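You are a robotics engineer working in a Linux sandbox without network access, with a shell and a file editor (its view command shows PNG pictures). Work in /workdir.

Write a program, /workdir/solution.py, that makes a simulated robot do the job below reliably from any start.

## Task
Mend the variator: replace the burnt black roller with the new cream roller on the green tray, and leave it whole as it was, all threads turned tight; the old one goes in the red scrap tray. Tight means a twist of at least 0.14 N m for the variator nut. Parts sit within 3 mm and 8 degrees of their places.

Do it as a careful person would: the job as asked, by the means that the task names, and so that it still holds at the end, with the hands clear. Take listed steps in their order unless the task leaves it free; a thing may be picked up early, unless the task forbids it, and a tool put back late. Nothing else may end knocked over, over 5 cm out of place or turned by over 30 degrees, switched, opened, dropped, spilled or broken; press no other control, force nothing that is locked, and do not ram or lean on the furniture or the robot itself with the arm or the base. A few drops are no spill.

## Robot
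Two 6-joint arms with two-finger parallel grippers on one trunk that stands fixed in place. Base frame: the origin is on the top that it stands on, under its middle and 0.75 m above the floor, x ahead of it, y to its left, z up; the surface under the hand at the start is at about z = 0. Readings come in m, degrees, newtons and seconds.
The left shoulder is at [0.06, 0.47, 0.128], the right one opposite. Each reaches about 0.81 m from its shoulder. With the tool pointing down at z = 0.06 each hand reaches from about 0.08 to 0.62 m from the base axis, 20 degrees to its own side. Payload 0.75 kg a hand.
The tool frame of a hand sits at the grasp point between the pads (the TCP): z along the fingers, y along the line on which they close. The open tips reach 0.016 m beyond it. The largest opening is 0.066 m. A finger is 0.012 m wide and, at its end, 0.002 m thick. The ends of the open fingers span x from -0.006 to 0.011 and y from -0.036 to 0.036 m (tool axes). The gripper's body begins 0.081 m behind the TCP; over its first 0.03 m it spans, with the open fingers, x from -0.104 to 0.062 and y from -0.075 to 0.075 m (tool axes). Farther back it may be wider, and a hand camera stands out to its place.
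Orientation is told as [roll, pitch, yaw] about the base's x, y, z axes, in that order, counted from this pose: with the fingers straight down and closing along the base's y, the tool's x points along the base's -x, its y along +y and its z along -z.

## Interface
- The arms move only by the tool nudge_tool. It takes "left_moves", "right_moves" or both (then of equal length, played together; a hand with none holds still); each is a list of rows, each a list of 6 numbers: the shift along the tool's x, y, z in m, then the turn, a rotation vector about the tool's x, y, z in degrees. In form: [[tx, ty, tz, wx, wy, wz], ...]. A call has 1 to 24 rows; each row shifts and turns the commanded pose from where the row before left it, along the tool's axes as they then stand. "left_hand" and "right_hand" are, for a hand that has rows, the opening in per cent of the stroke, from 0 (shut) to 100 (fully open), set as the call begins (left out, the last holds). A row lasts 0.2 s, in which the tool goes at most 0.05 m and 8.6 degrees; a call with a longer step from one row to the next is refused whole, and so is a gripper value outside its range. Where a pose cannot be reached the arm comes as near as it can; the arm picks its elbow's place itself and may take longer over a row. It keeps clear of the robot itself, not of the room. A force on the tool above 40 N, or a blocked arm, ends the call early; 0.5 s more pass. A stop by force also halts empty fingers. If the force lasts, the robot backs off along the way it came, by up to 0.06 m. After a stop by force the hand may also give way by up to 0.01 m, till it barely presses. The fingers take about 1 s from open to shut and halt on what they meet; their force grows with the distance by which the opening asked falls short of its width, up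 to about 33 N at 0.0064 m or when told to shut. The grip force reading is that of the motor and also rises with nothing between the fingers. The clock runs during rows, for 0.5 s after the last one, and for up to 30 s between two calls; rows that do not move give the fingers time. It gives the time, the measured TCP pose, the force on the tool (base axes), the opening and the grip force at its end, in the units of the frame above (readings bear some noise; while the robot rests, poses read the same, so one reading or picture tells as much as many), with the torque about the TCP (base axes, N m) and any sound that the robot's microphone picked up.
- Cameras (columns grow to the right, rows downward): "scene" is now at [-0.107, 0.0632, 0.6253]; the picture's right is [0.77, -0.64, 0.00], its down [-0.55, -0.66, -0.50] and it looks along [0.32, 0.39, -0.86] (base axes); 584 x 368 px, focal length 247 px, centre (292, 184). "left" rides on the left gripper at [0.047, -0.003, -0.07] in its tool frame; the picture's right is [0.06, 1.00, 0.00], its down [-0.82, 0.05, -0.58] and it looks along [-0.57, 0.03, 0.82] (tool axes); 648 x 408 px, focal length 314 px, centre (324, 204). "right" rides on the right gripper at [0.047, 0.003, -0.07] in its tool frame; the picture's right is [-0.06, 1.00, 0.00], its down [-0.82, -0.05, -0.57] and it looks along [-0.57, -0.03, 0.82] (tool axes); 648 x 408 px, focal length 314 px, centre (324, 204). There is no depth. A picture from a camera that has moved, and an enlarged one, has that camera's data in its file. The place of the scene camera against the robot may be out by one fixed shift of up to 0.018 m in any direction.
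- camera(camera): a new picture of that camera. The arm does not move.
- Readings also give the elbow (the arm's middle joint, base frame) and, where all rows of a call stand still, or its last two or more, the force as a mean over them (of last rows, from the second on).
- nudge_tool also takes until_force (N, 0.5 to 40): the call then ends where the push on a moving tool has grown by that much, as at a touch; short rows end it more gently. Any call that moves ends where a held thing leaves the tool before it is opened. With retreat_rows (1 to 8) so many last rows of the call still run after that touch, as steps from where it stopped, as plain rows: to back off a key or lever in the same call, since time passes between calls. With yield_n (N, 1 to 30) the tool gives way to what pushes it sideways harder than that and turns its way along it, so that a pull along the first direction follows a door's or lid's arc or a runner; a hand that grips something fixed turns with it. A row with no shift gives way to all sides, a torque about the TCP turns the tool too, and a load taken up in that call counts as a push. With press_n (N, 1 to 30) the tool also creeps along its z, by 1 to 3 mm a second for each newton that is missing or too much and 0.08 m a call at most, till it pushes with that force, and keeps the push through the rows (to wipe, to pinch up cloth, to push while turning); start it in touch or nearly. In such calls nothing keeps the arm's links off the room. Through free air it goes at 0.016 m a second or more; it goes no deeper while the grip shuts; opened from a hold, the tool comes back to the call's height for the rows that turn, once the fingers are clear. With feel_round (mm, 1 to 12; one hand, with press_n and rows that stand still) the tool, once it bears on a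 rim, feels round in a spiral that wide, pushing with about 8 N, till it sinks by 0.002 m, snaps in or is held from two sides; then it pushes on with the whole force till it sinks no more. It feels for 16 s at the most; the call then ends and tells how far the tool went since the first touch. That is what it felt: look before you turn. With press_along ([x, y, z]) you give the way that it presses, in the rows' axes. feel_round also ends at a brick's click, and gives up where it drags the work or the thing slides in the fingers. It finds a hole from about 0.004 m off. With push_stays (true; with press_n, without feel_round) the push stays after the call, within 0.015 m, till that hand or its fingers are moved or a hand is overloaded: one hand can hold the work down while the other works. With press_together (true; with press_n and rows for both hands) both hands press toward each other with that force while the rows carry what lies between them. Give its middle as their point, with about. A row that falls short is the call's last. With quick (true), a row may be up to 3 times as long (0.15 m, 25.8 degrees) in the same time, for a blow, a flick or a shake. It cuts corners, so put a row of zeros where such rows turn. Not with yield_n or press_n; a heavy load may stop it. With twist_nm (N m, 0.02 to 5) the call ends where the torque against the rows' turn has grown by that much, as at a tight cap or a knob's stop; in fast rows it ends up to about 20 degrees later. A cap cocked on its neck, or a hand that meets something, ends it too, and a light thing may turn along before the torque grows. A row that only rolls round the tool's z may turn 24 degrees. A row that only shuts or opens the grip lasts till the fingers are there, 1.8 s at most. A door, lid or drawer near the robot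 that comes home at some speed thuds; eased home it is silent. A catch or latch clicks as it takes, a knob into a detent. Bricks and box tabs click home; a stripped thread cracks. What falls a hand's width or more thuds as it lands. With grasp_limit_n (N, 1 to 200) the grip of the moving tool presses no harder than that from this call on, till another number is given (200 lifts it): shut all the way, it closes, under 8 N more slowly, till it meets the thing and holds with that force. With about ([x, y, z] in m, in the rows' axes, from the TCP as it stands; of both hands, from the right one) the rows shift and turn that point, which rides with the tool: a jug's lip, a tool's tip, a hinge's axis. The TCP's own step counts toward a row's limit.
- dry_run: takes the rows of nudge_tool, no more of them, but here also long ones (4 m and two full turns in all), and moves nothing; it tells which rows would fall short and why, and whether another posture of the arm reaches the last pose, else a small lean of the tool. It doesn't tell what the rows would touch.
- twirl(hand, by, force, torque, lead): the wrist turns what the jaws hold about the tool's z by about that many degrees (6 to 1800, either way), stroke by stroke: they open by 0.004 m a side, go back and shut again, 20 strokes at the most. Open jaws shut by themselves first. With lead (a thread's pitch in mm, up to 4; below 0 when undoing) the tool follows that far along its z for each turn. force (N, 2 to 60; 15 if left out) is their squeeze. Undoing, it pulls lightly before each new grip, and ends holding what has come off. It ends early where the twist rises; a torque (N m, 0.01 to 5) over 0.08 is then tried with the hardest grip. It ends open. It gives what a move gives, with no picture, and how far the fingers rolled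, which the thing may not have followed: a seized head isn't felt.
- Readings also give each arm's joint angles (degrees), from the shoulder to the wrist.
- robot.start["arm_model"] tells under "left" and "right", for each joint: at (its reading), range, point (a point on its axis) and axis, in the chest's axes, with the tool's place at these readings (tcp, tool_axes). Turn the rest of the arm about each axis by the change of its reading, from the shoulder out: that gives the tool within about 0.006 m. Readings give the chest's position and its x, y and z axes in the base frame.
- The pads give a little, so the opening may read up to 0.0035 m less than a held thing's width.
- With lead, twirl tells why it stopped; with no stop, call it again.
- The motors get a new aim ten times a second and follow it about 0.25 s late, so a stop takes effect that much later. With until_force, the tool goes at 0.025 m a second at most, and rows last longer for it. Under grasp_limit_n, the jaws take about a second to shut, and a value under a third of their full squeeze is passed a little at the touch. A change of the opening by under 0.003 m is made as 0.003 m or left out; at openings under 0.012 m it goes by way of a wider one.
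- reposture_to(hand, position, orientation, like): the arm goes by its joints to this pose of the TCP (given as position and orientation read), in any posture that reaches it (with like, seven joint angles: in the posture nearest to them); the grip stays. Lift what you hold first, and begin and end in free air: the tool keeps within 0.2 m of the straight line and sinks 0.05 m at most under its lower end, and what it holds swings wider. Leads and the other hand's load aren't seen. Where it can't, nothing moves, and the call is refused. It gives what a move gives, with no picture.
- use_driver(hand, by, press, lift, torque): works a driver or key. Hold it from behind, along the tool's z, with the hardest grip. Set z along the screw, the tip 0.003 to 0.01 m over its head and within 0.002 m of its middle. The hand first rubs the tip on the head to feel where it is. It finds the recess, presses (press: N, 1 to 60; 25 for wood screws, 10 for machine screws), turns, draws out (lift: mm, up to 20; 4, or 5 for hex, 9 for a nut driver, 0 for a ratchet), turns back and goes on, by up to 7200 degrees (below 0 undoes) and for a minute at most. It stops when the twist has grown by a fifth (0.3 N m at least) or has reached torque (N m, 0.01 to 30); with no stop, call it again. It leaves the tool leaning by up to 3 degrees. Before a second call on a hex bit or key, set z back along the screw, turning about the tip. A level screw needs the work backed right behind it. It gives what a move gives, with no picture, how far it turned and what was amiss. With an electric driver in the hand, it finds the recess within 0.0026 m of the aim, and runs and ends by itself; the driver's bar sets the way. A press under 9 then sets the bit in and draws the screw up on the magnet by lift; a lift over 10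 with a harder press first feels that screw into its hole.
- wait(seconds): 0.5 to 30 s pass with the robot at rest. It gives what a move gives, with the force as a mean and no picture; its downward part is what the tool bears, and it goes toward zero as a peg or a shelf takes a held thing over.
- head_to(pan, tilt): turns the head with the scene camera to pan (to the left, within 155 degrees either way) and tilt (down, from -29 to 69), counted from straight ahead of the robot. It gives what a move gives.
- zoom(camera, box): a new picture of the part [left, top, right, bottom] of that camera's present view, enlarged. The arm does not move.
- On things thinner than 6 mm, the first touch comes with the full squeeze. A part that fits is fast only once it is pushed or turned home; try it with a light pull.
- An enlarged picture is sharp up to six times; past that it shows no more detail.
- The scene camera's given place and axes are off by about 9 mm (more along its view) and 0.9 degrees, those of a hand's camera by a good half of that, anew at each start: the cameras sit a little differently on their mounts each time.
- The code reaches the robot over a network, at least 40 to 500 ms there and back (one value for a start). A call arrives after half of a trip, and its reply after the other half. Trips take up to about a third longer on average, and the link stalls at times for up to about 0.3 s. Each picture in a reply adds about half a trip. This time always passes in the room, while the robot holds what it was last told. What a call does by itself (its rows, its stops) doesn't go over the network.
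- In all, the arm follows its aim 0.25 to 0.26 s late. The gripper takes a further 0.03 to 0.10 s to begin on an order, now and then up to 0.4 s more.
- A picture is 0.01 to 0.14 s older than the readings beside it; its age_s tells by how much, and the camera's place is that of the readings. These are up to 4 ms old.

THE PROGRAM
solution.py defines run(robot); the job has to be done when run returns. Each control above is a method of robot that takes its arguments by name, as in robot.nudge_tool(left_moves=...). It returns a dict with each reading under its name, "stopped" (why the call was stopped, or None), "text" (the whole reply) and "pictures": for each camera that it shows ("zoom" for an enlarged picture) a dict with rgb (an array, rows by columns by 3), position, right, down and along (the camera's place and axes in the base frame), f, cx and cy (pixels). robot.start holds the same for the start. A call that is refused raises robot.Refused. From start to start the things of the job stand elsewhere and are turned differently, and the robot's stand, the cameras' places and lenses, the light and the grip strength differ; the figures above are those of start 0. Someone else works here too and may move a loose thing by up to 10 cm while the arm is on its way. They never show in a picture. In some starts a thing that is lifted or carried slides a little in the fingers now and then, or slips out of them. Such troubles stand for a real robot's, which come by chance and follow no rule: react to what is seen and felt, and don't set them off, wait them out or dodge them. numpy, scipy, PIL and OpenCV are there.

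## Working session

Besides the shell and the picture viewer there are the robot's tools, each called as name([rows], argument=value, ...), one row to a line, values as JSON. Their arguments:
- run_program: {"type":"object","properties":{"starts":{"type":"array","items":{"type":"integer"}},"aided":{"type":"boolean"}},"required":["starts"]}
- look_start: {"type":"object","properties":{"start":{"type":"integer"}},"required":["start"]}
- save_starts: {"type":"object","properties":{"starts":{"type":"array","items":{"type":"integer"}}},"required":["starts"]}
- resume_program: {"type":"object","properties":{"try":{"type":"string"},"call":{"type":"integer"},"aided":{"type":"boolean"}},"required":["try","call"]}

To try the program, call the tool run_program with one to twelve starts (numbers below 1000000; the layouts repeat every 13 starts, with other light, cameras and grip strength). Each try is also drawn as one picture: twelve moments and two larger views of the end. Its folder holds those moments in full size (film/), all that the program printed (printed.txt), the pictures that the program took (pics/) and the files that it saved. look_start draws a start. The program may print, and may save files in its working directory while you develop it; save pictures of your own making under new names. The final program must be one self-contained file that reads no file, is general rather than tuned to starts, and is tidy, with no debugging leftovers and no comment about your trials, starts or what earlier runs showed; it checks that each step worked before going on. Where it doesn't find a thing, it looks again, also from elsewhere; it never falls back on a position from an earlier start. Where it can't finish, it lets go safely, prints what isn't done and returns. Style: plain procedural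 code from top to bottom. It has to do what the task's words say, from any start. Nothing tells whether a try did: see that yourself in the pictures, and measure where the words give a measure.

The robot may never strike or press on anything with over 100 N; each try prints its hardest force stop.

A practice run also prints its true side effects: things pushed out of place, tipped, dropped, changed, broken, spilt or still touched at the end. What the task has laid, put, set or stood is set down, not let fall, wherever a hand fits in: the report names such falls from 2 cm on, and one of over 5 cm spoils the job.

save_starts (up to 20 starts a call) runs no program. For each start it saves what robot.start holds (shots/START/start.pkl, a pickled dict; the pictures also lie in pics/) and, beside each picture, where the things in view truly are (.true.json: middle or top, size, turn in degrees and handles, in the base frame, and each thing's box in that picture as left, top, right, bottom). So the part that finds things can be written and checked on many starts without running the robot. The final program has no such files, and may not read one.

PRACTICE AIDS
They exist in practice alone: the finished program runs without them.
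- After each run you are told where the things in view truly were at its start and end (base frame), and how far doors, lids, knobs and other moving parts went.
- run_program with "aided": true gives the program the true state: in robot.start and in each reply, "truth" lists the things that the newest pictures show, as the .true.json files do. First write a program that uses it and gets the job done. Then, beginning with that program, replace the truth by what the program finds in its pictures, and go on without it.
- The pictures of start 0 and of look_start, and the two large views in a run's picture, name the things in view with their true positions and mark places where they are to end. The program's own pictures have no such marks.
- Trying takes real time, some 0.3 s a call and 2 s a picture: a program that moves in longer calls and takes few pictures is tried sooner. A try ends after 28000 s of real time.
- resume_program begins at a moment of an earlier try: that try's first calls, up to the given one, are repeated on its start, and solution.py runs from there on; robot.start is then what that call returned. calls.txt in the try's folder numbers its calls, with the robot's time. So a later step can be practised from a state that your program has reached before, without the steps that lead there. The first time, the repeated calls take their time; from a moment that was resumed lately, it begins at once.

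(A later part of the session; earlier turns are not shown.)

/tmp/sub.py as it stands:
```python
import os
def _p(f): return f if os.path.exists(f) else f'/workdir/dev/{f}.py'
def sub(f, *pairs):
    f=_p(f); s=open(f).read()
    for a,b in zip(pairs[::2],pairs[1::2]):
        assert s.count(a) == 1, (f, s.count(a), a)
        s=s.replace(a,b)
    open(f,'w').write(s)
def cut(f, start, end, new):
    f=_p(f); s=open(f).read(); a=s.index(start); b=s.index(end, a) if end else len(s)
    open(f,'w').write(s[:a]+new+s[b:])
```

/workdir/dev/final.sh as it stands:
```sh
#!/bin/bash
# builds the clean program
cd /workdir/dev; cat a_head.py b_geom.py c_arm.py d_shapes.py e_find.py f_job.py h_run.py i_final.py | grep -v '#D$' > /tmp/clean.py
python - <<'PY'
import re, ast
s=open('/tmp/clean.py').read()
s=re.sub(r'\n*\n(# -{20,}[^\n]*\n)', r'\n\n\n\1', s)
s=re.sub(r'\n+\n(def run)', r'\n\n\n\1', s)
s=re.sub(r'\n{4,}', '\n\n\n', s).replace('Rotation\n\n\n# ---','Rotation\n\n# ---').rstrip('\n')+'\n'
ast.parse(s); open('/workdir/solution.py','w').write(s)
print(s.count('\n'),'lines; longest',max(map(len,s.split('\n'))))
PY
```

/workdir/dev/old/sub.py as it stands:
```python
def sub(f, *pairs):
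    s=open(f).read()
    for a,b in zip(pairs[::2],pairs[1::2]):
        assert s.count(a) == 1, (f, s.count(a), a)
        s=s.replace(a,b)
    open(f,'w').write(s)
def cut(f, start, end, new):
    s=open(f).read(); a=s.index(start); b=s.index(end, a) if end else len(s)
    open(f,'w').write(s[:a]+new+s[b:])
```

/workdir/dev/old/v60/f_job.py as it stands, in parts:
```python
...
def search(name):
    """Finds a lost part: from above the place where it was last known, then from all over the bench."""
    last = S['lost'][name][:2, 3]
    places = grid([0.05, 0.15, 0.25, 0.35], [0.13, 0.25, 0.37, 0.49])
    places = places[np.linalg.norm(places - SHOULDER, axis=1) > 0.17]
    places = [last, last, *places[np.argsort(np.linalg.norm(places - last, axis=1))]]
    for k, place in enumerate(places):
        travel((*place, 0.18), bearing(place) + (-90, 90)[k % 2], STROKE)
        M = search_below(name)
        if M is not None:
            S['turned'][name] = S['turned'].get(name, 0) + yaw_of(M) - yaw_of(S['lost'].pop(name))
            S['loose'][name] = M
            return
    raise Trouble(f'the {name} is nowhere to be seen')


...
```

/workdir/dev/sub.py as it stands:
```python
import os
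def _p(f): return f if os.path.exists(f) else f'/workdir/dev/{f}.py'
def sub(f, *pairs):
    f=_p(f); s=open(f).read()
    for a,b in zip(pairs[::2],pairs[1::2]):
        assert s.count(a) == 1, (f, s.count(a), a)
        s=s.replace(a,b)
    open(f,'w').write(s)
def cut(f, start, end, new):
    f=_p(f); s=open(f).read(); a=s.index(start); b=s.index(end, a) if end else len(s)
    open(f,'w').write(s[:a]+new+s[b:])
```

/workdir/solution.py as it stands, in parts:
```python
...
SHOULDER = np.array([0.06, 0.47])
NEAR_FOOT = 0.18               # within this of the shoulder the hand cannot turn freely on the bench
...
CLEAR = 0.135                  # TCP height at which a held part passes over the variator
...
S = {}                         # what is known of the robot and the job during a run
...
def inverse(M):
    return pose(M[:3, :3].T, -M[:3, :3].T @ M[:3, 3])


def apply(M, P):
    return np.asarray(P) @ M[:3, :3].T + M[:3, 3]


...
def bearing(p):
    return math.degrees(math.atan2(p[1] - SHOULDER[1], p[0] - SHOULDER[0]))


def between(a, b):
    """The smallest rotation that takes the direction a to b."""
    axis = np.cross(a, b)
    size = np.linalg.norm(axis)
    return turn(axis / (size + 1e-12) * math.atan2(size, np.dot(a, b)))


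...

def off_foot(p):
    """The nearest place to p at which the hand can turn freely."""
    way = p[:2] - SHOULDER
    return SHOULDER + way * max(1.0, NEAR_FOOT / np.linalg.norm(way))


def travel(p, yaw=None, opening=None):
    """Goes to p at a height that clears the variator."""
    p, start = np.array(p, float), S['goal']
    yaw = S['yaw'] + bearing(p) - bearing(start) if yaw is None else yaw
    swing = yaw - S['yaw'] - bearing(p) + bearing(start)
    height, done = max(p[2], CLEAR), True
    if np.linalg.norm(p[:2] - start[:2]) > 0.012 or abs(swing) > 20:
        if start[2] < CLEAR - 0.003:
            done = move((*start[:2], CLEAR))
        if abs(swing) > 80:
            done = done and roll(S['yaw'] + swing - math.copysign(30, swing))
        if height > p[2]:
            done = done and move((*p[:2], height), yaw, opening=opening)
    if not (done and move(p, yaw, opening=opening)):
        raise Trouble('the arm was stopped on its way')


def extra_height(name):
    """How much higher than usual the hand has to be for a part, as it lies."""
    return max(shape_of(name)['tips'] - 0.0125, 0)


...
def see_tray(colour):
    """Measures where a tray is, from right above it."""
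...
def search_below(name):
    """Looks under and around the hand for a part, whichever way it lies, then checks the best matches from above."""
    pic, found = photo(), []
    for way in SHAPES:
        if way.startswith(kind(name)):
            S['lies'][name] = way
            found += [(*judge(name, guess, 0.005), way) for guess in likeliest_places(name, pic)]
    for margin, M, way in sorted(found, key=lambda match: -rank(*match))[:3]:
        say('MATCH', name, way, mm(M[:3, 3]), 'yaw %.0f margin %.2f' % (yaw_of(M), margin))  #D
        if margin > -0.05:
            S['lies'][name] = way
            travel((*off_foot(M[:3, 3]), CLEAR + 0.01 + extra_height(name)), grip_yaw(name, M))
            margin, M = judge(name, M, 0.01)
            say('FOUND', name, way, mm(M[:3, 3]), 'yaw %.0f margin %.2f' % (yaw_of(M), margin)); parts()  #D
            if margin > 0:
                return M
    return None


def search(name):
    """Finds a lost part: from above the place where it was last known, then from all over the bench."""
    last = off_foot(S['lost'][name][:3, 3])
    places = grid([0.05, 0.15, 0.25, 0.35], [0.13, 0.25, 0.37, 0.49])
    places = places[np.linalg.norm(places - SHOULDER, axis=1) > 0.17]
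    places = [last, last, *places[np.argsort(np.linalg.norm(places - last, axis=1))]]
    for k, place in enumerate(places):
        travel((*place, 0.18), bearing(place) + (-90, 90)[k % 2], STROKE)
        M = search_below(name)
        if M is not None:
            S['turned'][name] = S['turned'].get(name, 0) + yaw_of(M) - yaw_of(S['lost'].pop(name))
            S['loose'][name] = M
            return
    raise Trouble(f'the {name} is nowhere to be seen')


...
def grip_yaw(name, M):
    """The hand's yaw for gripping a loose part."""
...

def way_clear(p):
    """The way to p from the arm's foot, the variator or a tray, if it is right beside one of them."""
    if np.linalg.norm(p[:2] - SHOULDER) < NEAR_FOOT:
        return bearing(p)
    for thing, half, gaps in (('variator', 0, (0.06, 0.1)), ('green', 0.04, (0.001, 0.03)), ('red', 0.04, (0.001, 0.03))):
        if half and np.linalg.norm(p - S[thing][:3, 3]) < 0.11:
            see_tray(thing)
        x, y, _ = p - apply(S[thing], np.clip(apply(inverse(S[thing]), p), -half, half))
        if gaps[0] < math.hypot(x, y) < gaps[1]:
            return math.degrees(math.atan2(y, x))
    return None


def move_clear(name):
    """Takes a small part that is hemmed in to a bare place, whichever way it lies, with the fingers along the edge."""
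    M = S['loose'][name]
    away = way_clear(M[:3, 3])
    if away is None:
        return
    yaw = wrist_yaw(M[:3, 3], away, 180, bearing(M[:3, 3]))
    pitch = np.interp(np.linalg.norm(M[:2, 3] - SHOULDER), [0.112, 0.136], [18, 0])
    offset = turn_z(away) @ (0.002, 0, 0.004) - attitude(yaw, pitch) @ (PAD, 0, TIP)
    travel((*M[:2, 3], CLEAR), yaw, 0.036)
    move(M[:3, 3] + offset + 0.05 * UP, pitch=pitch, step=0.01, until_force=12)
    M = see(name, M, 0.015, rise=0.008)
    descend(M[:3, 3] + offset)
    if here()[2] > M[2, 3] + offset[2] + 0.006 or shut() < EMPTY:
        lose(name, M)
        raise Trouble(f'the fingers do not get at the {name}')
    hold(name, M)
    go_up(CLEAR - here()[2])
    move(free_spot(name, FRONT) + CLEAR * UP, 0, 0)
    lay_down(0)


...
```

View /tmp/s.png

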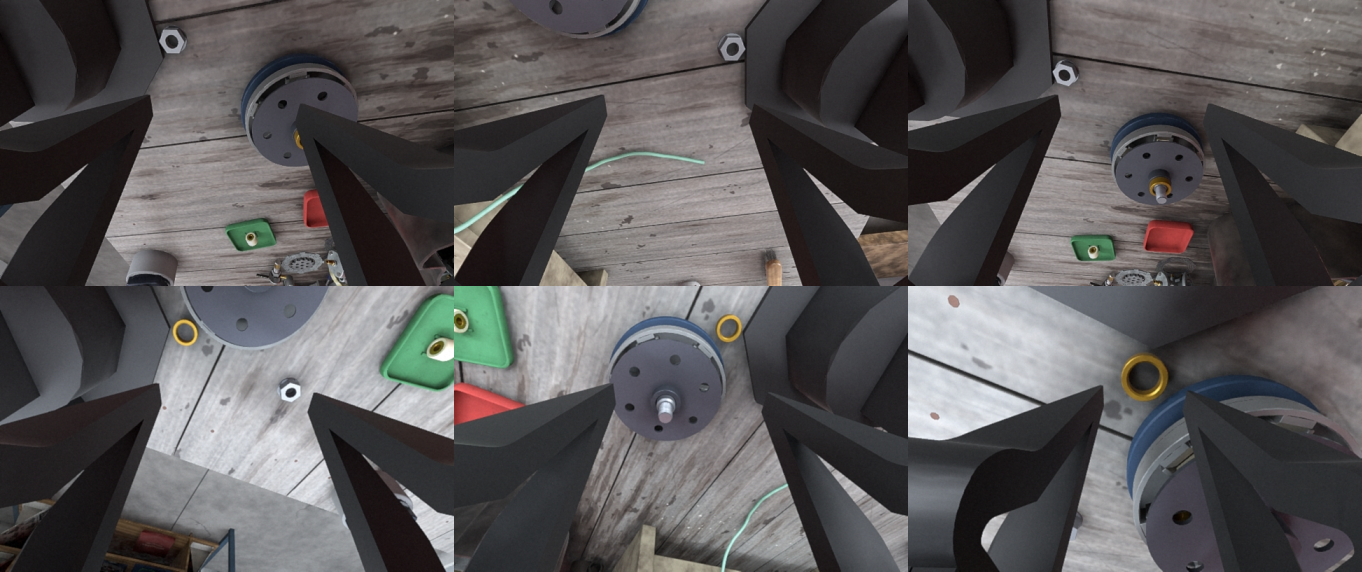

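```bash
cd /workdir && rm -f runs/06[04]_*/kept.pkl; df -h . | tail -1; cd dev && python - <<'E'
exec(open('/workdir/dev/sub.py').read())
cut('c_arm', 'def off_foot', 'def travel', '')
sub('b_geom', '''def between(a, b):''', '''def from_shoulder(p):
    return np.linalg.norm(p[:2] - SHOULDER)


def between(a, b):''')
sub('f_job', '''            travel((*off_foot(M[:3, 3]), CLEAR + 0.01 + extra_height(name)), grip_yaw(name, M))
''', '''            yaw = bearing(M[:3, 3]) if from_shoulder(M[:3, 3]) < NEAR_FOOT else grip_yaw(name, M)
            travel((*M[:2, 3], CLEAR + 0.01 + extra_height(name)), yaw)
''', '''    last = off_foot(S['lost'][name][:3, 3])
''', '''    last = S['lost'][name][:2, 3]
    last = SHOULDER + (last - SHOULDER) * max(1.0, NEAR_FOOT / from_shoulder(last))
''', '''    if np.linalg.norm(p[:2] - SHOULDER) < NEAR_FOOT:
        return bearing(p)
    for thing, half, gaps in (('variator', 0, (0.06, 0.1)), ('green', 0.04, (0.001, 0.03)), ('red', 0.04, (0.001, 0.03))):
''', '''    if from_shoulder(p) < NEAR_FOOT:
        return bearing(p)
    for thing, half, nearest, farthest in (('variator', 0, 0.06, 0.1), ('green', 0.04, 0, 0.03), ('red', 0.04, 0, 0.03)):
''', '''gaps[0] < math.hypot(x, y) < gaps[1]''', '''nearest + 0.001 < math.hypot(x, y) < farthest''',
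'''np.interp(np.linalg.norm(M[:2, 3] - SHOULDER), [0.112''', '''np.interp(from_shoulder(M[:3, 3]), [0.112''')
cut('f_job', 'def way_clear', 'def move_clear', '''def way_clear(p):
    """The direction to p from the arm's foot, the variator or a tray, if it is right beside one of them."""
    if from_shoulder(p) < NEAR_FOOT:
        return bearing(p)
    for thing, half, reach in (('variator', 0.0, 0.1), ('green', 0.04, 0.03), ('red', 0.04, 0.03)):
        if half and np.linalg.norm(p - S[thing][:3, 3]) < 0.11:
            see_tray(thing)
        x, y, _ = p - apply(S[thing], np.clip(apply(inverse(S[thing]), p), -half, half))
        if 0.001 < math.hypot(x, y) < reach:
            return math.degrees(math.atan2(y, x))
    return None


''')
E
cd /workdir; dev/final.sh; python -m pyflakes solution.py 2>/dev/null; grep -n 'say(\|parts(\|log(\|keep(\|fitted(' solution.py; cp solution.py dev/old/final65.py
```

```text
/dev/vda        252G   34G   48G  41% /
1631 lines; longest 119
```

run_program(starts=[136,137,138,139,140,141,142,143,144,145,146,147], aided=false)

```text
start 136: the program ran to its end; ended at 547 s after 444 calls; force stops 0; side effects: none; picture: runs/065_start136/film.png
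truly, at the start (base frame, m): variator pulley on its stand middle [0.265, 0.294, 0.045], turned -80.0 degrees; cream roller middle [0.244, 0.13, 0.014], turned -178.0 degrees; ramp plate middle [0.265, 0.294, 0.057], turned -80.0 degrees; spacer collar middle [0.265, 0.294, 0.069], turned -80.0 degrees; variator nut middle [0.265, 0.294, 0.08], turned -80.0 degrees; scrap top [0.358, 0.145, 0.004], turned -78.0 degrees; clutch pressure plate middle [0.49, -0.328, 0.017], turned -80.0 degrees; cardboard scrap middle [0.53, -0.541, 0.001], turned -90.0 degrees; blue flat screwdriver middle [0.545, -0.361, 0.009], turned 93.0 degrees; worn brake shoe middle [0.475, -0.31, 0.013], turned 38.0 degrees; emery stick middle [0.394, -0.27, 0.003], turned 8.0 degrees; gear lever middle [0.629, -0.365, 0.026], turned -88.0 degrees; primary gear middle [0.666, -0.446, 0.059], turned -12.0 degrees; starter motor middle [0.661, -0.363, 0.036], turned -117.0 degrees; clutch plate middle [0.618, -0.29, 0.039], turned -72.0 degrees; float bowl middle [0.425, -0.187, 0.018], turned -120.0 degrees
truly, at the end (base frame, m): variator pulley on its stand middle [0.265, 0.296, 0.045], turned -79.0 degrees; cream roller middle [0.299, 0.284, 0.04], turned -19.0 degrees; cream roller middle [0.292, 0.319, 0.04], turned 41.0 degrees; ramp plate middle [0.265, 0.296, 0.057], turned -79.0 degrees; variator nut middle [0.265, 0.296, 0.08], turned 151.0 degrees; burnt black roller middle [0.353, 0.144, 0.014], turned -2.0 degrees; scrap top [0.358, 0.145, 0.004], turned -78.0 degrees; clutch pressure plate middle [0.49, -0.328, 0.017], turned -80.0 degrees; cardboard scrap middle [0.53, -0.541, 0.001], turned -90.0 degrees; blue flat screwdriver middle [0.545, -0.361, 0.009], turned 93.0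 degrees; worn brake shoe middle [0.475, -0.31, 0.013], turned 38.0 degrees; emery stick middle [0.394, -0.27, 0.003], turned 8.0 degrees; gear lever middle [0.629, -0.365, 0.026], turned -88.0 degrees; primary gear middle [0.666, -0.446, 0.059], turned -12.0 degrees; starter motor middle [0.661, -0.363, 0.036], turned -117.0 degrees; clutch plate middle [0.618, -0.29, 0.039], turned -72.0 degrees
truly, parts that move: choke lever turns from 0 (shut) to 45 (open) degrees: -0 at the start, -0 to -0 on the way, -0 at the end; fuel tap lever turns from 0 (shut) to 90 (open) degrees: 0 at the start, 0 to 0 on the way, 0 at the end
The variator is mended and the burnt roller lies in the scrap tray.

start 137: the program ran to its end; ended at 821 s after 666 calls; force stops 0; side effects: none; picture: runs/065_start137/film.png
truly, at the start (base frame, m): variator pulley on its stand middle [0.3, 0.346, 0.045], turned -86.0 degrees; cream roller middle [0.225, 0.081, 0.014], turned -166.0 degrees; ramp plate middle [0.3, 0.346, 0.057], turned -86.0 degrees; variator nut middle [0.3, 0.346, 0.08], turned -86.0 degrees; scrap top [0.363, 0.151, 0.004], turned -88.0 degrees; clutch pressure plate middle [0.49, -0.328, 0.017], turned -80.0 degrees; cardboard scrap middle [0.53, -0.541, 0.001], turned -90.0 degrees; blue flat screwdriver middle [0.545, -0.361, 0.009], turned 93.0 degrees; worn brake shoe middle [0.475, -0.31, 0.013], turned 38.0 degrees; emery stick middle [0.394, -0.27, 0.003], turned 8.0 degrees; gear lever middle [0.629, -0.365, 0.026], turned -88.0 degrees; primary gear middle [0.666, -0.446, 0.059], turned -12.0 degrees; starter motor middle [0.661, -0.363, 0.036], turned -117.0 degrees; clutch plate middle [0.618, -0.29, 0.039], turned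 -72.0 degrees; float bowl middle [0.425, -0.187, 0.018], turned -120.0 degrees; finned cylinder middle [0.688, -0.445, 0.022], turned 105.0 degrees
truly, at the end (base frame, m): variator pulley on its stand middle [0.3, 0.346, 0.045], turned -86.0 degrees; cream roller middle [0.303, 0.311, 0.04], turned -86.0 degrees; cream roller middle [0.332, 0.331, 0.04], turned -26.0 degrees; cream roller middle [0.269, 0.326, 0.04], turned 30.0 degrees; ramp plate middle [0.3, 0.346, 0.057], turned -85.0 degrees; variator nut middle [0.3, 0.346, 0.08], turned 46.0 degrees; burnt black roller middle [0.358, 0.151, 0.014], turned 0.0 degrees; scrap top [0.363, 0.151, 0.004], turned -88.0 degrees; clutch pressure plate middle [0.49, -0.328, 0.017], turned -80.0 degrees; cardboard scrap middle [0.53, -0.541, 0.001], turned -90.0 degrees; blue flat screwdriver middle [0.545, -0.361, 0.009], turned 93.0 degrees; worn brake shoe middle [0.475, -0.31, 0.013], turned 38.0 degrees; emery stick middle [0.394, -0.27, 0.003], turned 8.0 degrees; gear lever middle [0.629, -0.365, 0.026], turned -88.0 degrees; primary gear middle [0.666, -0.446, 0.059], turned -12.0 degrees; starter motor middle [0.661, -0.363, 0.036], turned -117.0 degrees
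truly, parts that move: choke lever turns from 0 (shut) to 45 (open) degrees: -0 at the start, -0 to -0 on the way, -0 at the end; fuel tap lever turns from 0 (shut) to 90 (open) degrees: 0 at the start, 0 to 0 on the way, 0 at the end
Could not take off the nut yet: the nut slipped out of the fingers
The variator is mended and the burnt roller lies in the scrap tray.

start 138: the program ran to its end; ended at 768 s after 496 calls; force stops 0; side effects: none; picture: runs/065_start138/film.png
truly, at the start (base frame, m): variator pulley on its stand middle [0.138, 0.31, 0.045], turned -72.0 degrees; cream roller middle [0.19, 0.104, 0.014], turned 167.0 degrees; ramp plate middle [0.138, 0.31, 0.057], turned -72.0 degrees; variator nut middle [0.138, 0.31, 0.08], turned -72.0 degrees; scrap top [0.334, 0.153, 0.004], turned -82.0 degrees; clutch pressure plate middle [0.49, -0.328, 0.017], turned -80.0 degrees; cardboard scrap middle [0.53, -0.541, 0.001], turned -90.0 degrees; blue flat screwdriver middle [0.545, -0.361, 0.009], turned 93.0 degrees; worn brake shoe middle [0.475, -0.31, 0.013], turned 38.0 degrees; emery stick middle [0.394, -0.27, 0.003], turned 8.0 degrees; gear lever middle [0.629, -0.365, 0.026], turned -88.0 degrees; primary gear middle [0.666, -0.446, 0.059], turned -12.0 degrees; starter motor middle [0.661, -0.363, 0.036], turned -117.0 degrees; clutch plate middle [0.618, -0.29, 0.039], turned -72.0 degrees; float bowl middle [0.425, -0.187, 0.018], turned -120.0 degrees; finned cylinder middle [0.688, -0.445, 0.022], turned 105.0 degrees
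truly, at the end (base frame, m): variator pulley on its stand middle [0.138, 0.31, 0.045], turned -72.0 degrees; ramp plate middle [0.138, 0.31, 0.057], turned -72.0 degrees; variator nut middle [0.138, 0.31, 0.08], turned -171.0 degrees; burnt black roller middle [0.328, 0.151, 0.014], turned -2.0 degrees; scrap top [0.334, 0.152, 0.004], turned -82.0 degrees; clutch pressure plate middle [0.49, -0.328, 0.017], turned -80.0 degrees; cardboard scrap middle [0.53, -0.541, 0.001], turned -90.0 degrees; blue flat screwdriver middle [0.545, -0.361, 0.009], turned 93.0 degrees; worn brake shoe middle [0.475, -0.31, 0.013], turned 38.0 degrees; emery stick middle [0.394, -0.27, 0.003], turned 8.0 degrees; gear lever middle [0.629, -0.365, 0.026], turned -88.0 degrees; primary gear middle [0.666, -0.446, 0.059], turned -12.0 degrees; starter motor middle [0.661, -0.363, 0.036], turned -117.0 degrees; clutch plate middle [0.618, -0.29, 0.039], turned -72.0 degrees; float bowl middle [0.425, -0.187, 0.018], turned -120.0 degrees; finned cylinder middle [0.688, -0.445, 0.022], turned 105.0 degrees
truly, parts that move: choke lever turns from 0 (shut) to 45 (open) degrees: -0 at the start, -0 to -0 on the way, -0 at the end; fuel tap lever turns from 0 (shut) to 90 (open) degrees: 0 at the start, 0 to 0 on the way, 0 at the end
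Could not screw on the nut yet: the nut slipped out of the fingers
The variator is mended and the burnt roller lies in the scrap tray.

start 139: the program ran to its end; ended at 669 s after 446 calls; force stops 0; side effects: none; picture: runs/065_start139/film.png
truly, at the start (base frame, m): variator pulley on its stand middle [0.283, 0.322, 0.045], turned -55.0 degrees; cream roller middle [0.231, 0.112, 0.014], turned -166.0 degrees; ramp plate middle [0.283, 0.322, 0.057], turned -55.0 degrees; variator nut middle [0.283, 0.322, 0.08], turned -55.0 degrees; scrap top [0.354, 0.161, 0.004], turned -90.0 degrees; clutch pressure plate middle [0.49, -0.328, 0.017], turned -80.0 degrees; cardboard scrap middle [0.53, -0.541, 0.001], turned -90.0 degrees; blue flat screwdriver middle [0.545, -0.361, 0.009], turned 93.0 degrees; worn brake shoe middle [0.475, -0.31, 0.013], turned 38.0 degrees; emery stick middle [0.394, -0.27, 0.003], turned 8.0 degrees; gear lever middle [0.629, -0.365, 0.026], turned -88.0 degrees; primary gear middle [0.666, -0.446, 0.059], turned -12.0 degrees; green wire middle [0.461, 0.581, 0.078]; starter motor middle [0.661, -0.363, 0.036], turned -117.0 degrees; clutch plate middle [0.618, -0.29, 0.039], turned -72.0 degrees; float bowl middle [0.425, -0.187, 0.018], turned -120.0 degrees
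truly, at the end (base frame, m): variator pulley on its stand middle [0.283, 0.322, 0.045], turned -55.0 degrees; cream roller middle [0.304, 0.293, 0.04], turned -55.0 degrees; cream roller middle [0.319, 0.326, 0.04], turned 5.0 degrees; ramp plate middle [0.284, 0.323, 0.057], turned -56.0 degrees; variator nut middle [0.283, 0.322, 0.08], turned 172.0 degrees; burnt black roller middle [0.347, 0.16, 0.014], turned 5.0 degrees; scrap top [0.354, 0.161, 0.004], turned -90.0 degrees; clutch pressure plate middle [0.49, -0.328, 0.017], turned -80.0 degrees; cardboard scrap middle [0.53, -0.541, 0.001], turned -90.0 degrees; blue flat screwdriver middle [0.545, -0.361, 0.009], turned 93.0 degrees; worn brake shoe middle [0.475, -0.31, 0.013], turned 38.0 degrees; emery stick middle [0.394, -0.27, 0.003], turned 8.0 degrees; gear lever middle [0.629, -0.365, 0.026], turned -88.0 degrees; green wire middle [0.461, 0.581, 0.078]; primary gear middle [0.666, -0.446, 0.059], turned -12.0 degrees; starter motor middle [0.661, -0.363, 0.036], turned -117.0 degrees
truly, parts that move: choke lever turns from 0 (shut) to 45 (open) degrees: -0 at the start, -0 to -0 on the way, -0 at the end; fuel tap lever turns from 0 (shut) to 90 (open) degrees: 0 at the start, 0 to 0 on the way, 0 at the end
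The variator is mended and the burnt roller lies in the scrap tray.

start 140: the program ran to its end; ended at 550 s after 447 calls; force stops 0; side effects: none; picture: runs/065_start140/film.png
truly, at the start (base frame, m): variator pulley on its stand middle [0.18, 0.317, 0.045], turned -77.0 degrees; cream roller middle [0.208, 0.111, 0.014], turned -165.0 degrees; ramp plate middle [0.18, 0.317, 0.057], turned -77.0 degrees; variator nut middle [0.18, 0.317, 0.08], turned -77.0 degrees; scrap top [0.325, 0.141, 0.004], turned 177.0 degrees; clutch pressure plate middle [0.49, -0.328, 0.017], turned -80.0 degrees; cardboard scrap middle [0.53, -0.541, 0.001], turned -90.0 degrees; blue flat screwdriver middle [0.545, -0.361, 0.009], turned 93.0 degrees; worn brake shoe middle [0.475, -0.31, 0.013], turned 38.0 degrees; emery stick middle [0.394, -0.27, 0.003], turned 8.0 degrees; gear lever middle [0.629, -0.365, 0.026], turned -88.0 degrees; primary gear middle [0.666, -0.446, 0.059], turned -12.0 degrees; green wire middle [0.461, 0.581, 0.078]; starter motor middle [0.661, -0.363, 0.036], turned -117.0 degrees; clutch plate middle [0.618, -0.29, 0.039], turned -72.0 degrees; float bowl middle [0.425, -0.187, 0.018], turned -120.0 degrees
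truly, at the end (base frame, m): variator pulley on its stand middle [0.18, 0.317, 0.045], turned -77.0 degrees; ramp plate middle [0.18, 0.317, 0.057], turned -77.0 degrees; variator nut middle [0.18, 0.317, 0.08], turned 138.0 degrees; burnt black roller middle [0.321, 0.139, 0.014], turned 0.0 degrees; scrap top [0.325, 0.141, 0.004], turned 177.0 degrees; clutch pressure plate middle [0.49, -0.328, 0.017], turned -80.0 degrees; cardboard scrap middle [0.53, -0.541, 0.001], turned -90.0 degrees; blue flat screwdriver middle [0.545, -0.361, 0.009], turned 93.0 degrees; worn brake shoe middle [0.475, -0.31, 0.013], turned 38.0 degrees; emery stick middle [0.394, -0.27, 0.003], turned 8.0 degrees; gear lever middle [0.629, -0.365, 0.026], turned -88.0 degrees; primary gear middle [0.666, -0.446, 0.059], turned -12.0 degrees; green wire middle [0.461, 0.581, 0.078]; starter motor middle [0.661, -0.363, 0.036], turned -117.0 degrees; clutch plate middle [0.618, -0.29, 0.039], turned -72.0 degrees; float bowl middle [0.425, -0.187, 0.018], turned -120.0 degrees
truly, parts that move: choke lever turns from 0 (shut) to 45 (open) degrees: -0 at the start, -0 to -0 on the way, -0 at the end; fuel tap lever turns from 0 (shut) to 90 (open) degrees: 0 at the start, 0 to 0 on the way, 0 at the end
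The variator is mended and the burnt roller lies in the scrap tray.

start 141: the program ran to its end; ended at 764 s after 451 calls; force stops 0; side effects: none; picture: runs/065_start141/film.png
truly, at the start (base frame, m): variator pulley on its stand middle [0.202, 0.303, 0.045], turned -103.0 degrees; cream roller middle [0.23, 0.087, 0.014], turned -168.0 degrees; ramp plate middle [0.202, 0.303, 0.057], turned -103.0 degrees; variator nut middle [0.202, 0.303, 0.08], turned -103.0 degrees; scrap top [0.353, 0.156, 0.004], turned -97.0 degrees; clutch pressure plate middle [0.49, -0.328, 0.017], turned -80.0 degrees; cardboard scrap middle [0.53, -0.541, 0.001], turned -90.0 degrees; blue flat screwdriver middle [0.545, -0.361, 0.009], turned 93.0 degrees; worn brake shoe middle [0.475, -0.31, 0.013], turned 38.0 degrees; emery stick middle [0.394, -0.27, 0.003], turned 8.0 degrees; gear lever middle [0.629, -0.365, 0.026], turned -88.0 degrees; primary gear middle [0.666, -0.446, 0.059], turned -12.0 degrees; steel brake shoe middle [0.517, 0.22, 0.051], turned 45.0 degrees; starter motor middle [0.661, -0.363, 0.036], turned -117.0 degrees; clutch plate middle [0.618, -0.29, 0.039], turned -72.0 degrees; float bowl middle [0.425, -0.187, 0.018], turned -120.0 degrees
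truly, at the end (base frame, m): variator pulley on its stand middle [0.202, 0.303, 0.045], turned -103.0 degrees; ramp plate middle [0.203, 0.303, 0.057], turned -103.0 degrees; spacer collar middle [0.203, 0.303, 0.069], turned -104.0 degrees; variator nut middle [0.202, 0.303, 0.08], turned 143.0 degrees; burnt black roller middle [0.346, 0.154, 0.014], turned -5.0 degrees; scrap top [0.353, 0.156, 0.004], turned -97.0 degrees; clutch pressure plate middle [0.49, -0.328, 0.017], turned -80.0 degrees; cardboard scrap middle [0.53, -0.541, 0.001], turned -90.0 degrees; blue flat screwdriver middle [0.545, -0.361, 0.009], turned 93.0 degrees; worn brake shoe middle [0.475, -0.31, 0.013], turned 38.0 degrees; emery stick middle [0.394, -0.27, 0.003], turned 8.0 degrees; gear lever middle [0.629, -0.365, 0.026], turned -88.0 degrees; primary gear middle [0.666, -0.446, 0.059], turned -12.0 degrees; steel brake shoe middle [0.517, 0.22, 0.051], turned 45.0 degrees; starter motor middle [0.661, -0.363, 0.036], turned -117.0 degrees; clutch plate middle [0.618, -0.29, 0.039], turned -72.0 degrees
truly, parts that move: fuel tap lever turns from 0 (shut) to 90 (open) degrees: 0 at the start, 0 to 0 on the way, 0 at the end; choke lever turns from 0 (shut) to 45 (open) degrees: -0 at the start, -0 to -0 on the way, -0 at the end
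The variator is mended and the burnt roller lies in the scrap tray.

start 142: the program ran to its end; ended at 572 s after 443 calls; force stops 0; side effects: none; picture: runs/065_start142/film.png
truly, at the start (base frame, m): variator pulley on its stand middle [0.208, 0.314, 0.045], turned -40.0 degrees; cream roller middle [0.219, 0.117, 0.014], turned -151.0 degrees; ramp plate middle [0.208, 0.314, 0.057], turned -40.0 degrees; variator nut middle [0.208, 0.314, 0.08], turned -40.0 degrees; scrap top [0.357, 0.148, 0.004], turned -80.0 degrees; clutch pressure plate middle [0.49, -0.328, 0.017], turned -80.0 degrees; cardboard scrap middle [0.53, -0.541, 0.001], turned -90.0 degrees; blue flat screwdriver middle [0.545, -0.361, 0.009], turned 93.0 degrees; worn brake shoe middle [0.475, -0.31, 0.013], turned 38.0 degrees; emery stick middle [0.394, -0.27, 0.003], turned 8.0 degrees; gear lever middle [0.629, -0.365, 0.026], turned -88.0 degrees; primary gear middle [0.666, -0.446, 0.059], turned -12.0 degrees; green wire middle [0.461, 0.581, 0.078]; starter motor middle [0.661, -0.363, 0.036], turned -117.0 degrees; clutch plate middle [0.618, -0.29, 0.039], turned -72.0 degrees; float bowl middle [0.425, -0.187, 0.018], turned -120.0 degrees
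truly, at the end (base frame, m): variator pulley on its stand middle [0.207, 0.314, 0.045], turned -40.0 degrees; ramp plate middle [0.207, 0.314, 0.057], turned -41.0 degrees; variator nut middle [0.207, 0.314, 0.08], turned -155.0 degrees; burnt black roller middle [0.353, 0.144, 0.014], turned -2.0 degrees; scrap top [0.357, 0.148, 0.004], turned -80.0 degrees; clutch pressure plate middle [0.49, -0.328, 0.017], turned -80.0 degrees; cardboard scrap middle [0.53, -0.541, 0.001], turned -90.0 degrees; blue flat screwdriver middle [0.545, -0.361, 0.009], turned 93.0 degrees; worn brake shoe middle [0.475, -0.31, 0.013], turned 38.0 degrees; emery stick middle [0.394, -0.27, 0.003], turned 8.0 degrees; gear lever middle [0.629, -0.365, 0.026], turned -88.0 degrees; green wire middle [0.461, 0.581, 0.078]; primary gear middle [0.666, -0.446, 0.059], turned -12.0 degrees; starter motor middle [0.661, -0.363, 0.036], turned -117.0 degrees; clutch plate middle [0.618, -0.29, 0.039], turned -72.0 degrees; float bowl middle [0.425, -0.187, 0.018], turned -120.0 degrees
truly, parts that move: idle screw turns from 0 (shut) to 1440 (open) degrees: -0 at the start, -0 to -0 on the way, -0 at the end; choke lever turns from 0 (shut) to 45 (open) degrees: -0 at the start, -0 to -0 on the way, -0 at the end; fuel tap lever turns from 0 (shut) to 90 (open) degrees: 0 at the start, 0 to 0 on the way, 0 at the end
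The variator is mended and the burnt roller lies in the scrap tray.

start 143: the program ran to its end; ended at 650 s after 484 calls; force stops 0; side effects: none; picture: runs/065_start143/film.png
truly, at the start (base frame, m): variator pulley on its stand middle [0.315, 0.287, 0.045], turned -69.0 degrees; cream roller middle [0.209, 0.096, 0.014], turned -172.0 degrees; ramp plate middle [0.315, 0.287, 0.057], turned -69.0 degrees; spacer collar middle [0.315, 0.287, 0.069], turned -69.0 degrees; variator nut middle [0.315, 0.287, 0.08], turned -69.0 degrees; scrap top [0.326, 0.139, 0.004], turned -93.0 degrees; clutch pressure plate middle [0.49, -0.328, 0.017], turned -80.0 degrees; cardboard scrap middle [0.53, -0.541, 0.001], turned -90.0 degrees; blue flat screwdriver middle [0.545, -0.361, 0.009], turned 93.0 degrees; worn brake shoe middle [0.475, -0.31, 0.013], turned 38.0 degrees; green wire middle [0.461, 0.581, 0.078]; emery stick middle [0.394, -0.27, 0.003], turned 8.0 degrees; gear lever middle [0.629, -0.365, 0.026], turned -88.0 degrees; primary gear middle [0.666, -0.446, 0.059], turned -12.0 degrees; starter motor middle [0.661, -0.363, 0.036], turned -117.0 degrees; clutch plate middle [0.618, -0.29, 0.039], turned -72.0 degrees
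truly, at the end (base frame, m): variator pulley on its stand middle [0.315, 0.287, 0.045], turned -69.0 degrees; cream roller middle [0.35, 0.281, 0.04], turned -9.0 degrees; ramp plate middle [0.315, 0.287, 0.057], turned -69.0 degrees; spacer collar middle [0.315, 0.287, 0.069], turned -69.0 degrees; variator nut middle [0.315, 0.287, 0.08], turned 159.0 degrees; burnt black roller middle [0.321, 0.138, 0.014], turned 1.0 degrees; scrap top [0.326, 0.138, 0.004], turned -93.0 degrees; clutch pressure plate middle [0.49, -0.328, 0.017], turned -80.0 degrees; cardboard scrap middle [0.53, -0.541, 0.001], turned -90.0 degrees; blue flat screwdriver middle [0.545, -0.361, 0.009], turned 93.0 degrees; worn brake shoe middle [0.475, -0.31, 0.013], turned 38.0 degrees; green wire middle [0.461, 0.581, 0.078]; emery stick middle [0.394, -0.27, 0.003], turned 8.0 degrees; gear lever middle [0.629, -0.365, 0.026], turned -88.0 degrees; primary gear middle [0.666, -0.446, 0.059], turned -12.0 degrees; starter motor middle [0.661, -0.363, 0.036], turned -117.0 degrees
truly, parts that move: choke lever turns from 0 (shut) to 45 (open) degrees: -0 at the start, -0 to -0 on the way, -0 at the end; fuel tap lever turns from 0 (shut) to 90 (open) degrees: 0 at the start, 0 to 0 on the way, 0 at the end
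Could not put on the ramp plate yet: the plate is not where it was
The variator is mended and the burnt roller lies in the scrap tray.

start 144: the program ran to its end; ended at 568 s after 446 calls; force stops 0; side effects: none; picture: runs/065_start144/film.png
truly, at the start (base frame, m): variator pulley on its stand middle [0.305, 0.31, 0.045], turned -86.0 degrees; cream roller middle [0.207, 0.102, 0.014], turned 156.0 degrees; ramp plate middle [0.305, 0.31, 0.057], turned -86.0 degrees; variator nut middle [0.305, 0.31, 0.08], turned -86.0 degrees; scrap top [0.359, 0.154, 0.004], turned -173.0 degrees; clutch pressure plate middle [0.49, -0.328, 0.017], turned -80.0 degrees; cardboard scrap middle [0.53, -0.541, 0.001], turned -90.0 degrees; blue flat screwdriver middle [0.545, -0.361, 0.009], turned 93.0 degrees; worn brake shoe middle [0.475, -0.31, 0.013], turned 38.0 degrees; emery stick middle [0.394, -0.27, 0.003], turned 8.0 degrees; gear lever middle [0.629, -0.365, 0.026], turned -88.0 degrees; primary gear middle [0.666, -0.446, 0.059], turned -12.0 degrees; starter motor middle [0.661, -0.363, 0.036], turned -117.0 degrees; clutch plate middle [0.618, -0.29, 0.039], turned -72.0 degrees; float bowl middle [0.425, -0.187, 0.018], turned -120.0 degrees; finned cylinder middle [0.688, -0.445, 0.022], turned 105.0 degrees
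truly, at the end (base frame, m): variator pulley on its stand middle [0.305, 0.31, 0.045], turned -86.0 degrees; cream roller middle [0.334, 0.33, 0.04], turned 34.0 degrees; ramp plate middle [0.305, 0.311, 0.057], turned -87.0 degrees; spacer collar middle [0.305, 0.31, 0.069], turned -85.0 degrees; variator nut middle [0.305, 0.31, 0.08], turned 153.0 degrees; burnt black roller middle [0.355, 0.151, 0.014], turned -2.0 degrees; scrap top [0.359, 0.154, 0.004], turned -173.0 degrees; clutch pressure plate middle [0.49, -0.328, 0.017], turned -80.0 degrees; cardboard scrap middle [0.53, -0.541, 0.001], turned -90.0 degrees; blue flat screwdriver middle [0.545, -0.361, 0.009], turned 93.0 degrees; worn brake shoe middle [0.475, -0.31, 0.013], turned 38.0 degrees; emery stick middle [0.394, -0.27, 0.003], turned 8.0 degrees; gear lever middle [0.629, -0.365, 0.026], turned -88.0 degrees; primary gear middle [0.666, -0.446, 0.059], turned -12.0 degrees; starter motor middle [0.661, -0.363, 0.036], turned -117.0 degrees; clutch plate middle [0.618, -0.29, 0.039], turned -72.0 degrees
truly, parts that move: choke lever turns from 0 (shut) to 45 (open) degrees: -0 at the start, -0 to -0 on the way, -0 at the end; fuel tap lever turns from 0 (shut) to 90 (open) degrees: 0 at the start, 0 to 0 on the way, 0 at the end
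The variator is mended and the burnt roller lies in the scrap tray.

start 145: the program ran to its end; ended at 632 s after 507 calls; force stops 0; side effects: none; picture: runs/065_start145/film.png
truly, at the start (base frame, m): variator pulley on its stand middle [0.29, 0.28, 0.045], turned -89.0 degrees; cream roller middle [0.208, 0.126, 0.014], turned -155.0 degrees; ramp plate middle [0.29, 0.28, 0.057], turned -89.0 degrees; variator nut middle [0.29, 0.28, 0.08], turned -89.0 degrees; scrap top [0.351, 0.14, 0.004], turned 97.0 degrees; clutch pressure plate middle [0.49, -0.328, 0.017], turned -80.0 degrees; cardboard scrap middle [0.53, -0.541, 0.001], turned -90.0 degrees; blue flat screwdriver middle [0.545, -0.361, 0.009], turned 93.0 degrees; green wire middle [0.461, 0.581, 0.078]; worn brake shoe middle [0.475, -0.31, 0.013], turned 38.0 degrees; emery stick middle [0.394, -0.27, 0.003], turned 8.0 degrees; gear lever middle [0.629, -0.365, 0.026], turned -88.0 degrees; primary gear middle [0.666, -0.446, 0.059], turned -12.0 degrees; steel brake shoe middle [0.517, 0.22, 0.051], turned 45.0 degrees; starter motor middle [0.661, -0.363, 0.036], turned -117.0 degrees; clutch plate middle [0.618, -0.29, 0.039], turned -72.0 degrees
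truly, at the end (base frame, m): variator pulley on its stand middle [0.29, 0.28, 0.045], turned -89.0 degrees; cream roller middle [0.321, 0.263, 0.04], turned -29.0 degrees; cream roller middle [0.321, 0.298, 0.04], turned 31.0 degrees; ramp plate middle [0.29, 0.28, 0.057], turned -88.0 degrees; spacer collar middle [0.29, 0.28, 0.069], turned -89.0 degrees; variator nut middle [0.29, 0.28, 0.08], turned 158.0 degrees; burnt black roller middle [0.346, 0.14, 0.014], turned 0.0 degrees; scrap top [0.351, 0.14, 0.004], turned 97.0 degrees; clutch pressure plate middle [0.49, -0.328, 0.017], turned -80.0 degrees; blue flat screwdriver middle [0.545, -0.361, 0.009], turned 93.0 degrees; cardboard scrap middle [0.53, -0.541, 0.001], turned -90.0 degrees; green wire middle [0.461, 0.581, 0.078]; worn brake shoe middle [0.475, -0.31, 0.013], turned 38.0 degrees; emery stick middle [0.394, -0.27, 0.003], turned 8.0 degrees; gear lever middle [0.629, -0.365, 0.026], turned -88.0 degrees; primary gear middle [0.666, -0.446, 0.059], turned -12.0 degrees
truly, parts that move: choke lever turns from 0 (shut) to 45 (open) degrees: -0 at the start, -0 to -0 on the way, -0 at the end; fuel tap lever turns from 0 (shut) to 90 (open) degrees: 0 at the start, 0 to 0 on the way, 0 at the end
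Could not put on the ramp plate yet: the plate is not where it was
The variator is mended and the burnt roller lies in the scrap tray.

start 146: the program ran to its end; ended at 566 s after 454 calls; force stops 0; side effects: none; picture: runs/065_start146/film.png
truly, at the start (base frame, m): variator pulley on its stand middle [0.159, 0.274, 0.045], turned -101.0 degrees; cream roller middle [0.204, 0.113, 0.014], turned -159.0 degrees; ramp plate middle [0.159, 0.274, 0.057], turned -101.0 degrees; variator nut middle [0.159, 0.274, 0.08], turned -101.0 degrees; scrap top [0.337, 0.14, 0.004], turned -101.0 degrees; clutch pressure plate middle [0.49, -0.328, 0.017], turned -80.0 degrees; cardboard scrap middle [0.53, -0.541, 0.001], turned -90.0 degrees; blue flat screwdriver middle [0.545, -0.361, 0.009], turned 93.0 degrees; worn brake shoe middle [0.475, -0.31, 0.013], turned 38.0 degrees; emery stick middle [0.394, -0.27, 0.003], turned 8.0 degrees; gear lever middle [0.629, -0.365, 0.026], turned -88.0 degrees; primary gear middle [0.666, -0.446, 0.059], turned -12.0 degrees; starter motor middle [0.661, -0.363, 0.036], turned -117.0 degrees; clutch plate middle [0.618, -0.29, 0.039], turned -72.0 degrees; float bowl middle [0.425, -0.187, 0.018], turned -120.0 degrees; finned cylinder middle [0.688, -0.445, 0.022], turned 105.0 degrees
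truly, at the end (base frame, m): variator pulley on its stand middle [0.159, 0.274, 0.045], turned -101.0 degrees; ramp plate middle [0.159, 0.275, 0.057], turned -102.0 degrees; variator nut middle [0.159, 0.274, 0.08], turned 114.0 degrees; burnt black roller middle [0.331, 0.138, 0.014], turned 3.0 degrees; scrap top [0.337, 0.14, 0.004], turned -101.0 degrees; clutch pressure plate middle [0.49, -0.328, 0.017], turned -80.0 degrees; cardboard scrap middle [0.53, -0.541, 0.001], turned -90.0 degrees; blue flat screwdriver middle [0.545, -0.361, 0.009], turned 93.0 degrees; worn brake shoe middle [0.475, -0.31, 0.013], turned 38.0 degrees; emery stick middle [0.394, -0.27, 0.003], turned 8.0 degrees; gear lever middle [0.629, -0.365, 0.026], turned -88.0 degrees; primary gear middle [0.666, -0.446, 0.059], turned -12.0 degrees; starter motor middle [0.661, -0.363, 0.036], turned -117.0 degrees; clutch plate middle [0.618, -0.29, 0.039], turned -72.0 degrees; float bowl middle [0.425, -0.187, 0.018], turned -120.0 degrees; finned cylinder middle [0.688, -0.445, 0.022], turned 105.0 degrees
truly, parts that move: choke lever turns from 0 (shut) to 45 (open) degrees: -0 at the start, -0 to -0 on the way, -0 at the end; fuel tap lever turns from 0 (shut) to 90 (open) degrees: 0 at the start, 0 to 0 on the way, 0 at the end
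The variator is mended and the burnt roller lies in the scrap tray.

start 147: the program ran to its end; ended at 570 s after 452 calls; force stops 0; side effects: none; picture: runs/065_start147/film.png
truly, at the start (base frame, m): variator pulley on its stand middle [0.253, 0.335, 0.045], turned -36.0 degrees; cream roller middle [0.213, 0.112, 0.014], turned 148.0 degrees; ramp plate middle [0.253, 0.335, 0.057], turned -36.0 degrees; variator nut middle [0.253, 0.335, 0.08], turned -36.0 degrees; scrap top [0.352, 0.177, 0.004], turned -77.0 degrees; clutch pressure plate middle [0.49, -0.328, 0.017], turned -80.0 degrees; cardboard scrap middle [0.53, -0.541, 0.001], turned -90.0 degrees; blue flat screwdriver middle [0.545, -0.361, 0.009], turned 93.0 degrees; worn brake shoe middle [0.475, -0.31, 0.013], turned 38.0 degrees; emery stick middle [0.394, -0.27, 0.003], turned 8.0 degrees; gear lever middle [0.629, -0.365, 0.026], turned -88.0 degrees; green wire middle [0.461, 0.581, 0.078]; primary gear middle [0.666, -0.446, 0.059], turned -12.0 degrees; starter motor middle [0.661, -0.363, 0.036], turned -117.0 degrees; clutch plate middle [0.618, -0.29, 0.039], turned -72.0 degrees; float bowl middle [0.425, -0.187, 0.018], turned -120.0 degrees
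truly, at the end (base frame, m): variator pulley on its stand middle [0.253, 0.335, 0.045], turned -36.0 degrees; cream roller middle [0.281, 0.314, 0.04], turned -36.0 degrees; cream roller middle [0.285, 0.349, 0.04], turned 24.0 degrees; ramp plate middle [0.252, 0.335, 0.057], turned -37.0 degrees; variator nut middle [0.253, 0.335, 0.08], turned -143.0 degrees; burnt black roller middle [0.343, 0.176, 0.014], turned 0.0 degrees; scrap top [0.352, 0.177, 0.004], turned -77.0 degrees; clutch pressure plate middle [0.49, -0.328, 0.017], turned -80.0 degrees; cardboard scrap middle [0.53, -0.541, 0.001], turned -90.0 degrees; blue flat screwdriver middle [0.545, -0.361, 0.009], turned 93.0 degrees; worn brake shoe middle [0.475, -0.31, 0.013], turned 38.0 degrees; emery stick middle [0.394, -0.27, 0.003], turned 8.0 degrees; green wire middle [0.461, 0.581, 0.078]; gear lever middle [0.629, -0.365, 0.026], turned -88.0 degrees; primary gear middle [0.666, -0.446, 0.059], turned -12.0 degrees; starter motor middle [0.661, -0.363, 0.036], turned -117.0 degrees
truly, parts that move: choke lever turns from 0 (shut) to 45 (open) degrees: -0 at the start, -0 to -0 on the way, -0 at the end; fuel tap lever turns from 0 (shut) to 90 (open) degrees: 0 at the start, 0 to 0 on the way, 0 at the end
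The variator is mended and the burnt roller lies in the scrap tray.
```

View /workdir/runs/065_start138/film.png

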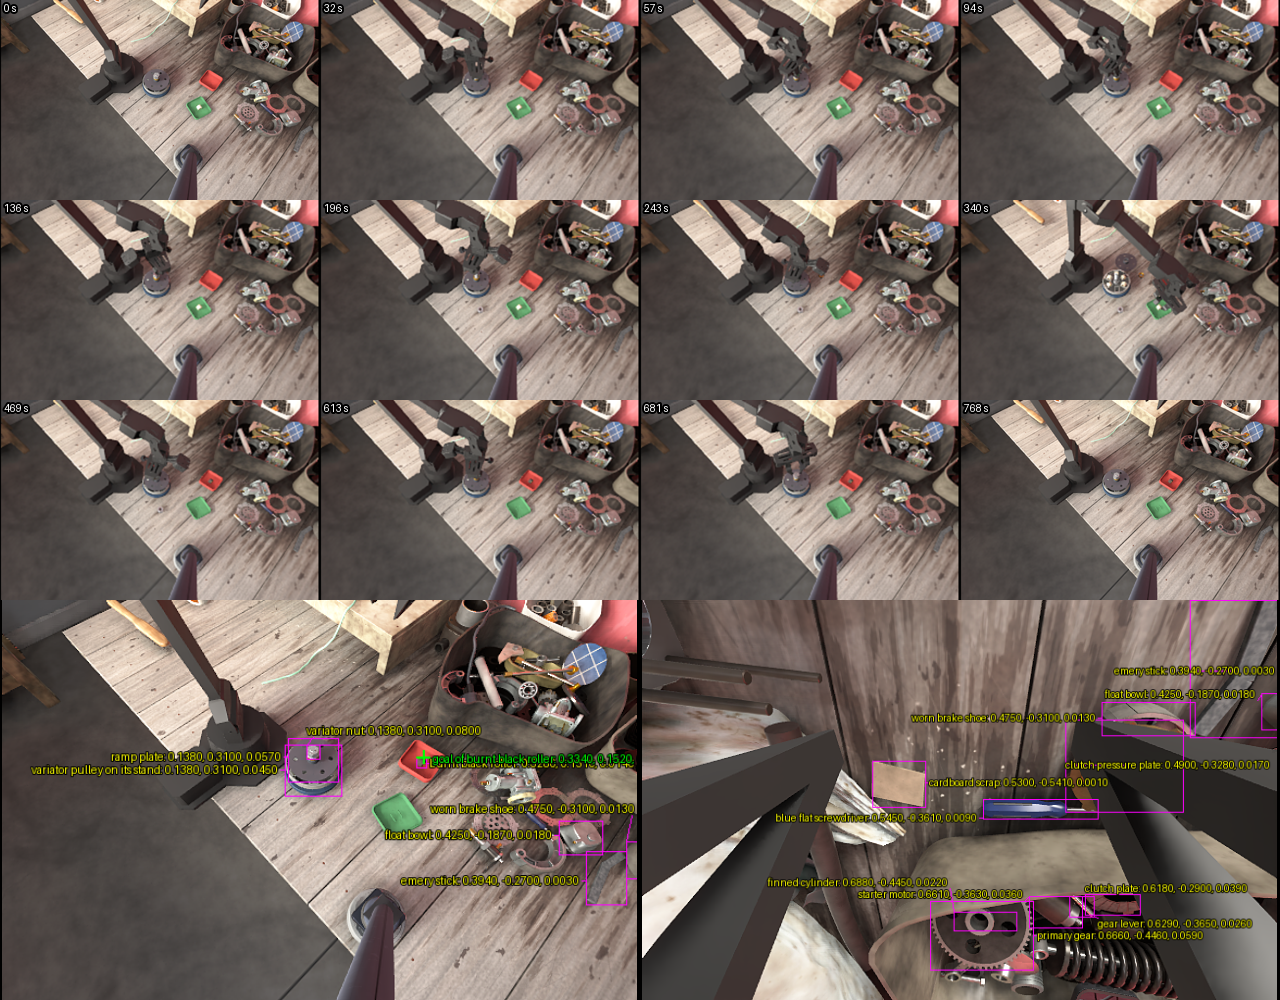

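```bash
cd /workdir && ls runs/065_start137/pics | sed 's/\..*//' | sort -u | sort -n | tail -8 | tr '\n' ' '; python - <<'E'
import glob, numpy as np, cv2
from PIL import Image
ims=[]
for s in range(136,148):
    fs=sorted(glob.glob(f'/workdir/runs/065_start{s}/pics/*.png'), key=lambda f:int(f.split('/')[-1].split('_')[0]))
    z=[f for f in fs if 'zoom' in f]
    a=np.array(Image.open(z[-2]).convert('RGB')); b=np.array(Image.open(z[-1]).convert('RGB'))
    im=np.hstack([cv2.resize(x[:,120:528],(200,200),interpolation=cv2.INTER_AREA) for x in (a,b)]).copy()
    cv2.putText(im,str(s),(2,14),0,0.5,(255,255,0),1); ims.append(im)
Image.fromarray(np.vstack([np.hstack(ims[k:k+3]) for k in range(0,12,3)])).save('/tmp/s.png')
E
```

```text
649_zoom 661_zoom 672_zoom 685_zoom 697_zoom 711_zoom 716_left 717_zoom 
```

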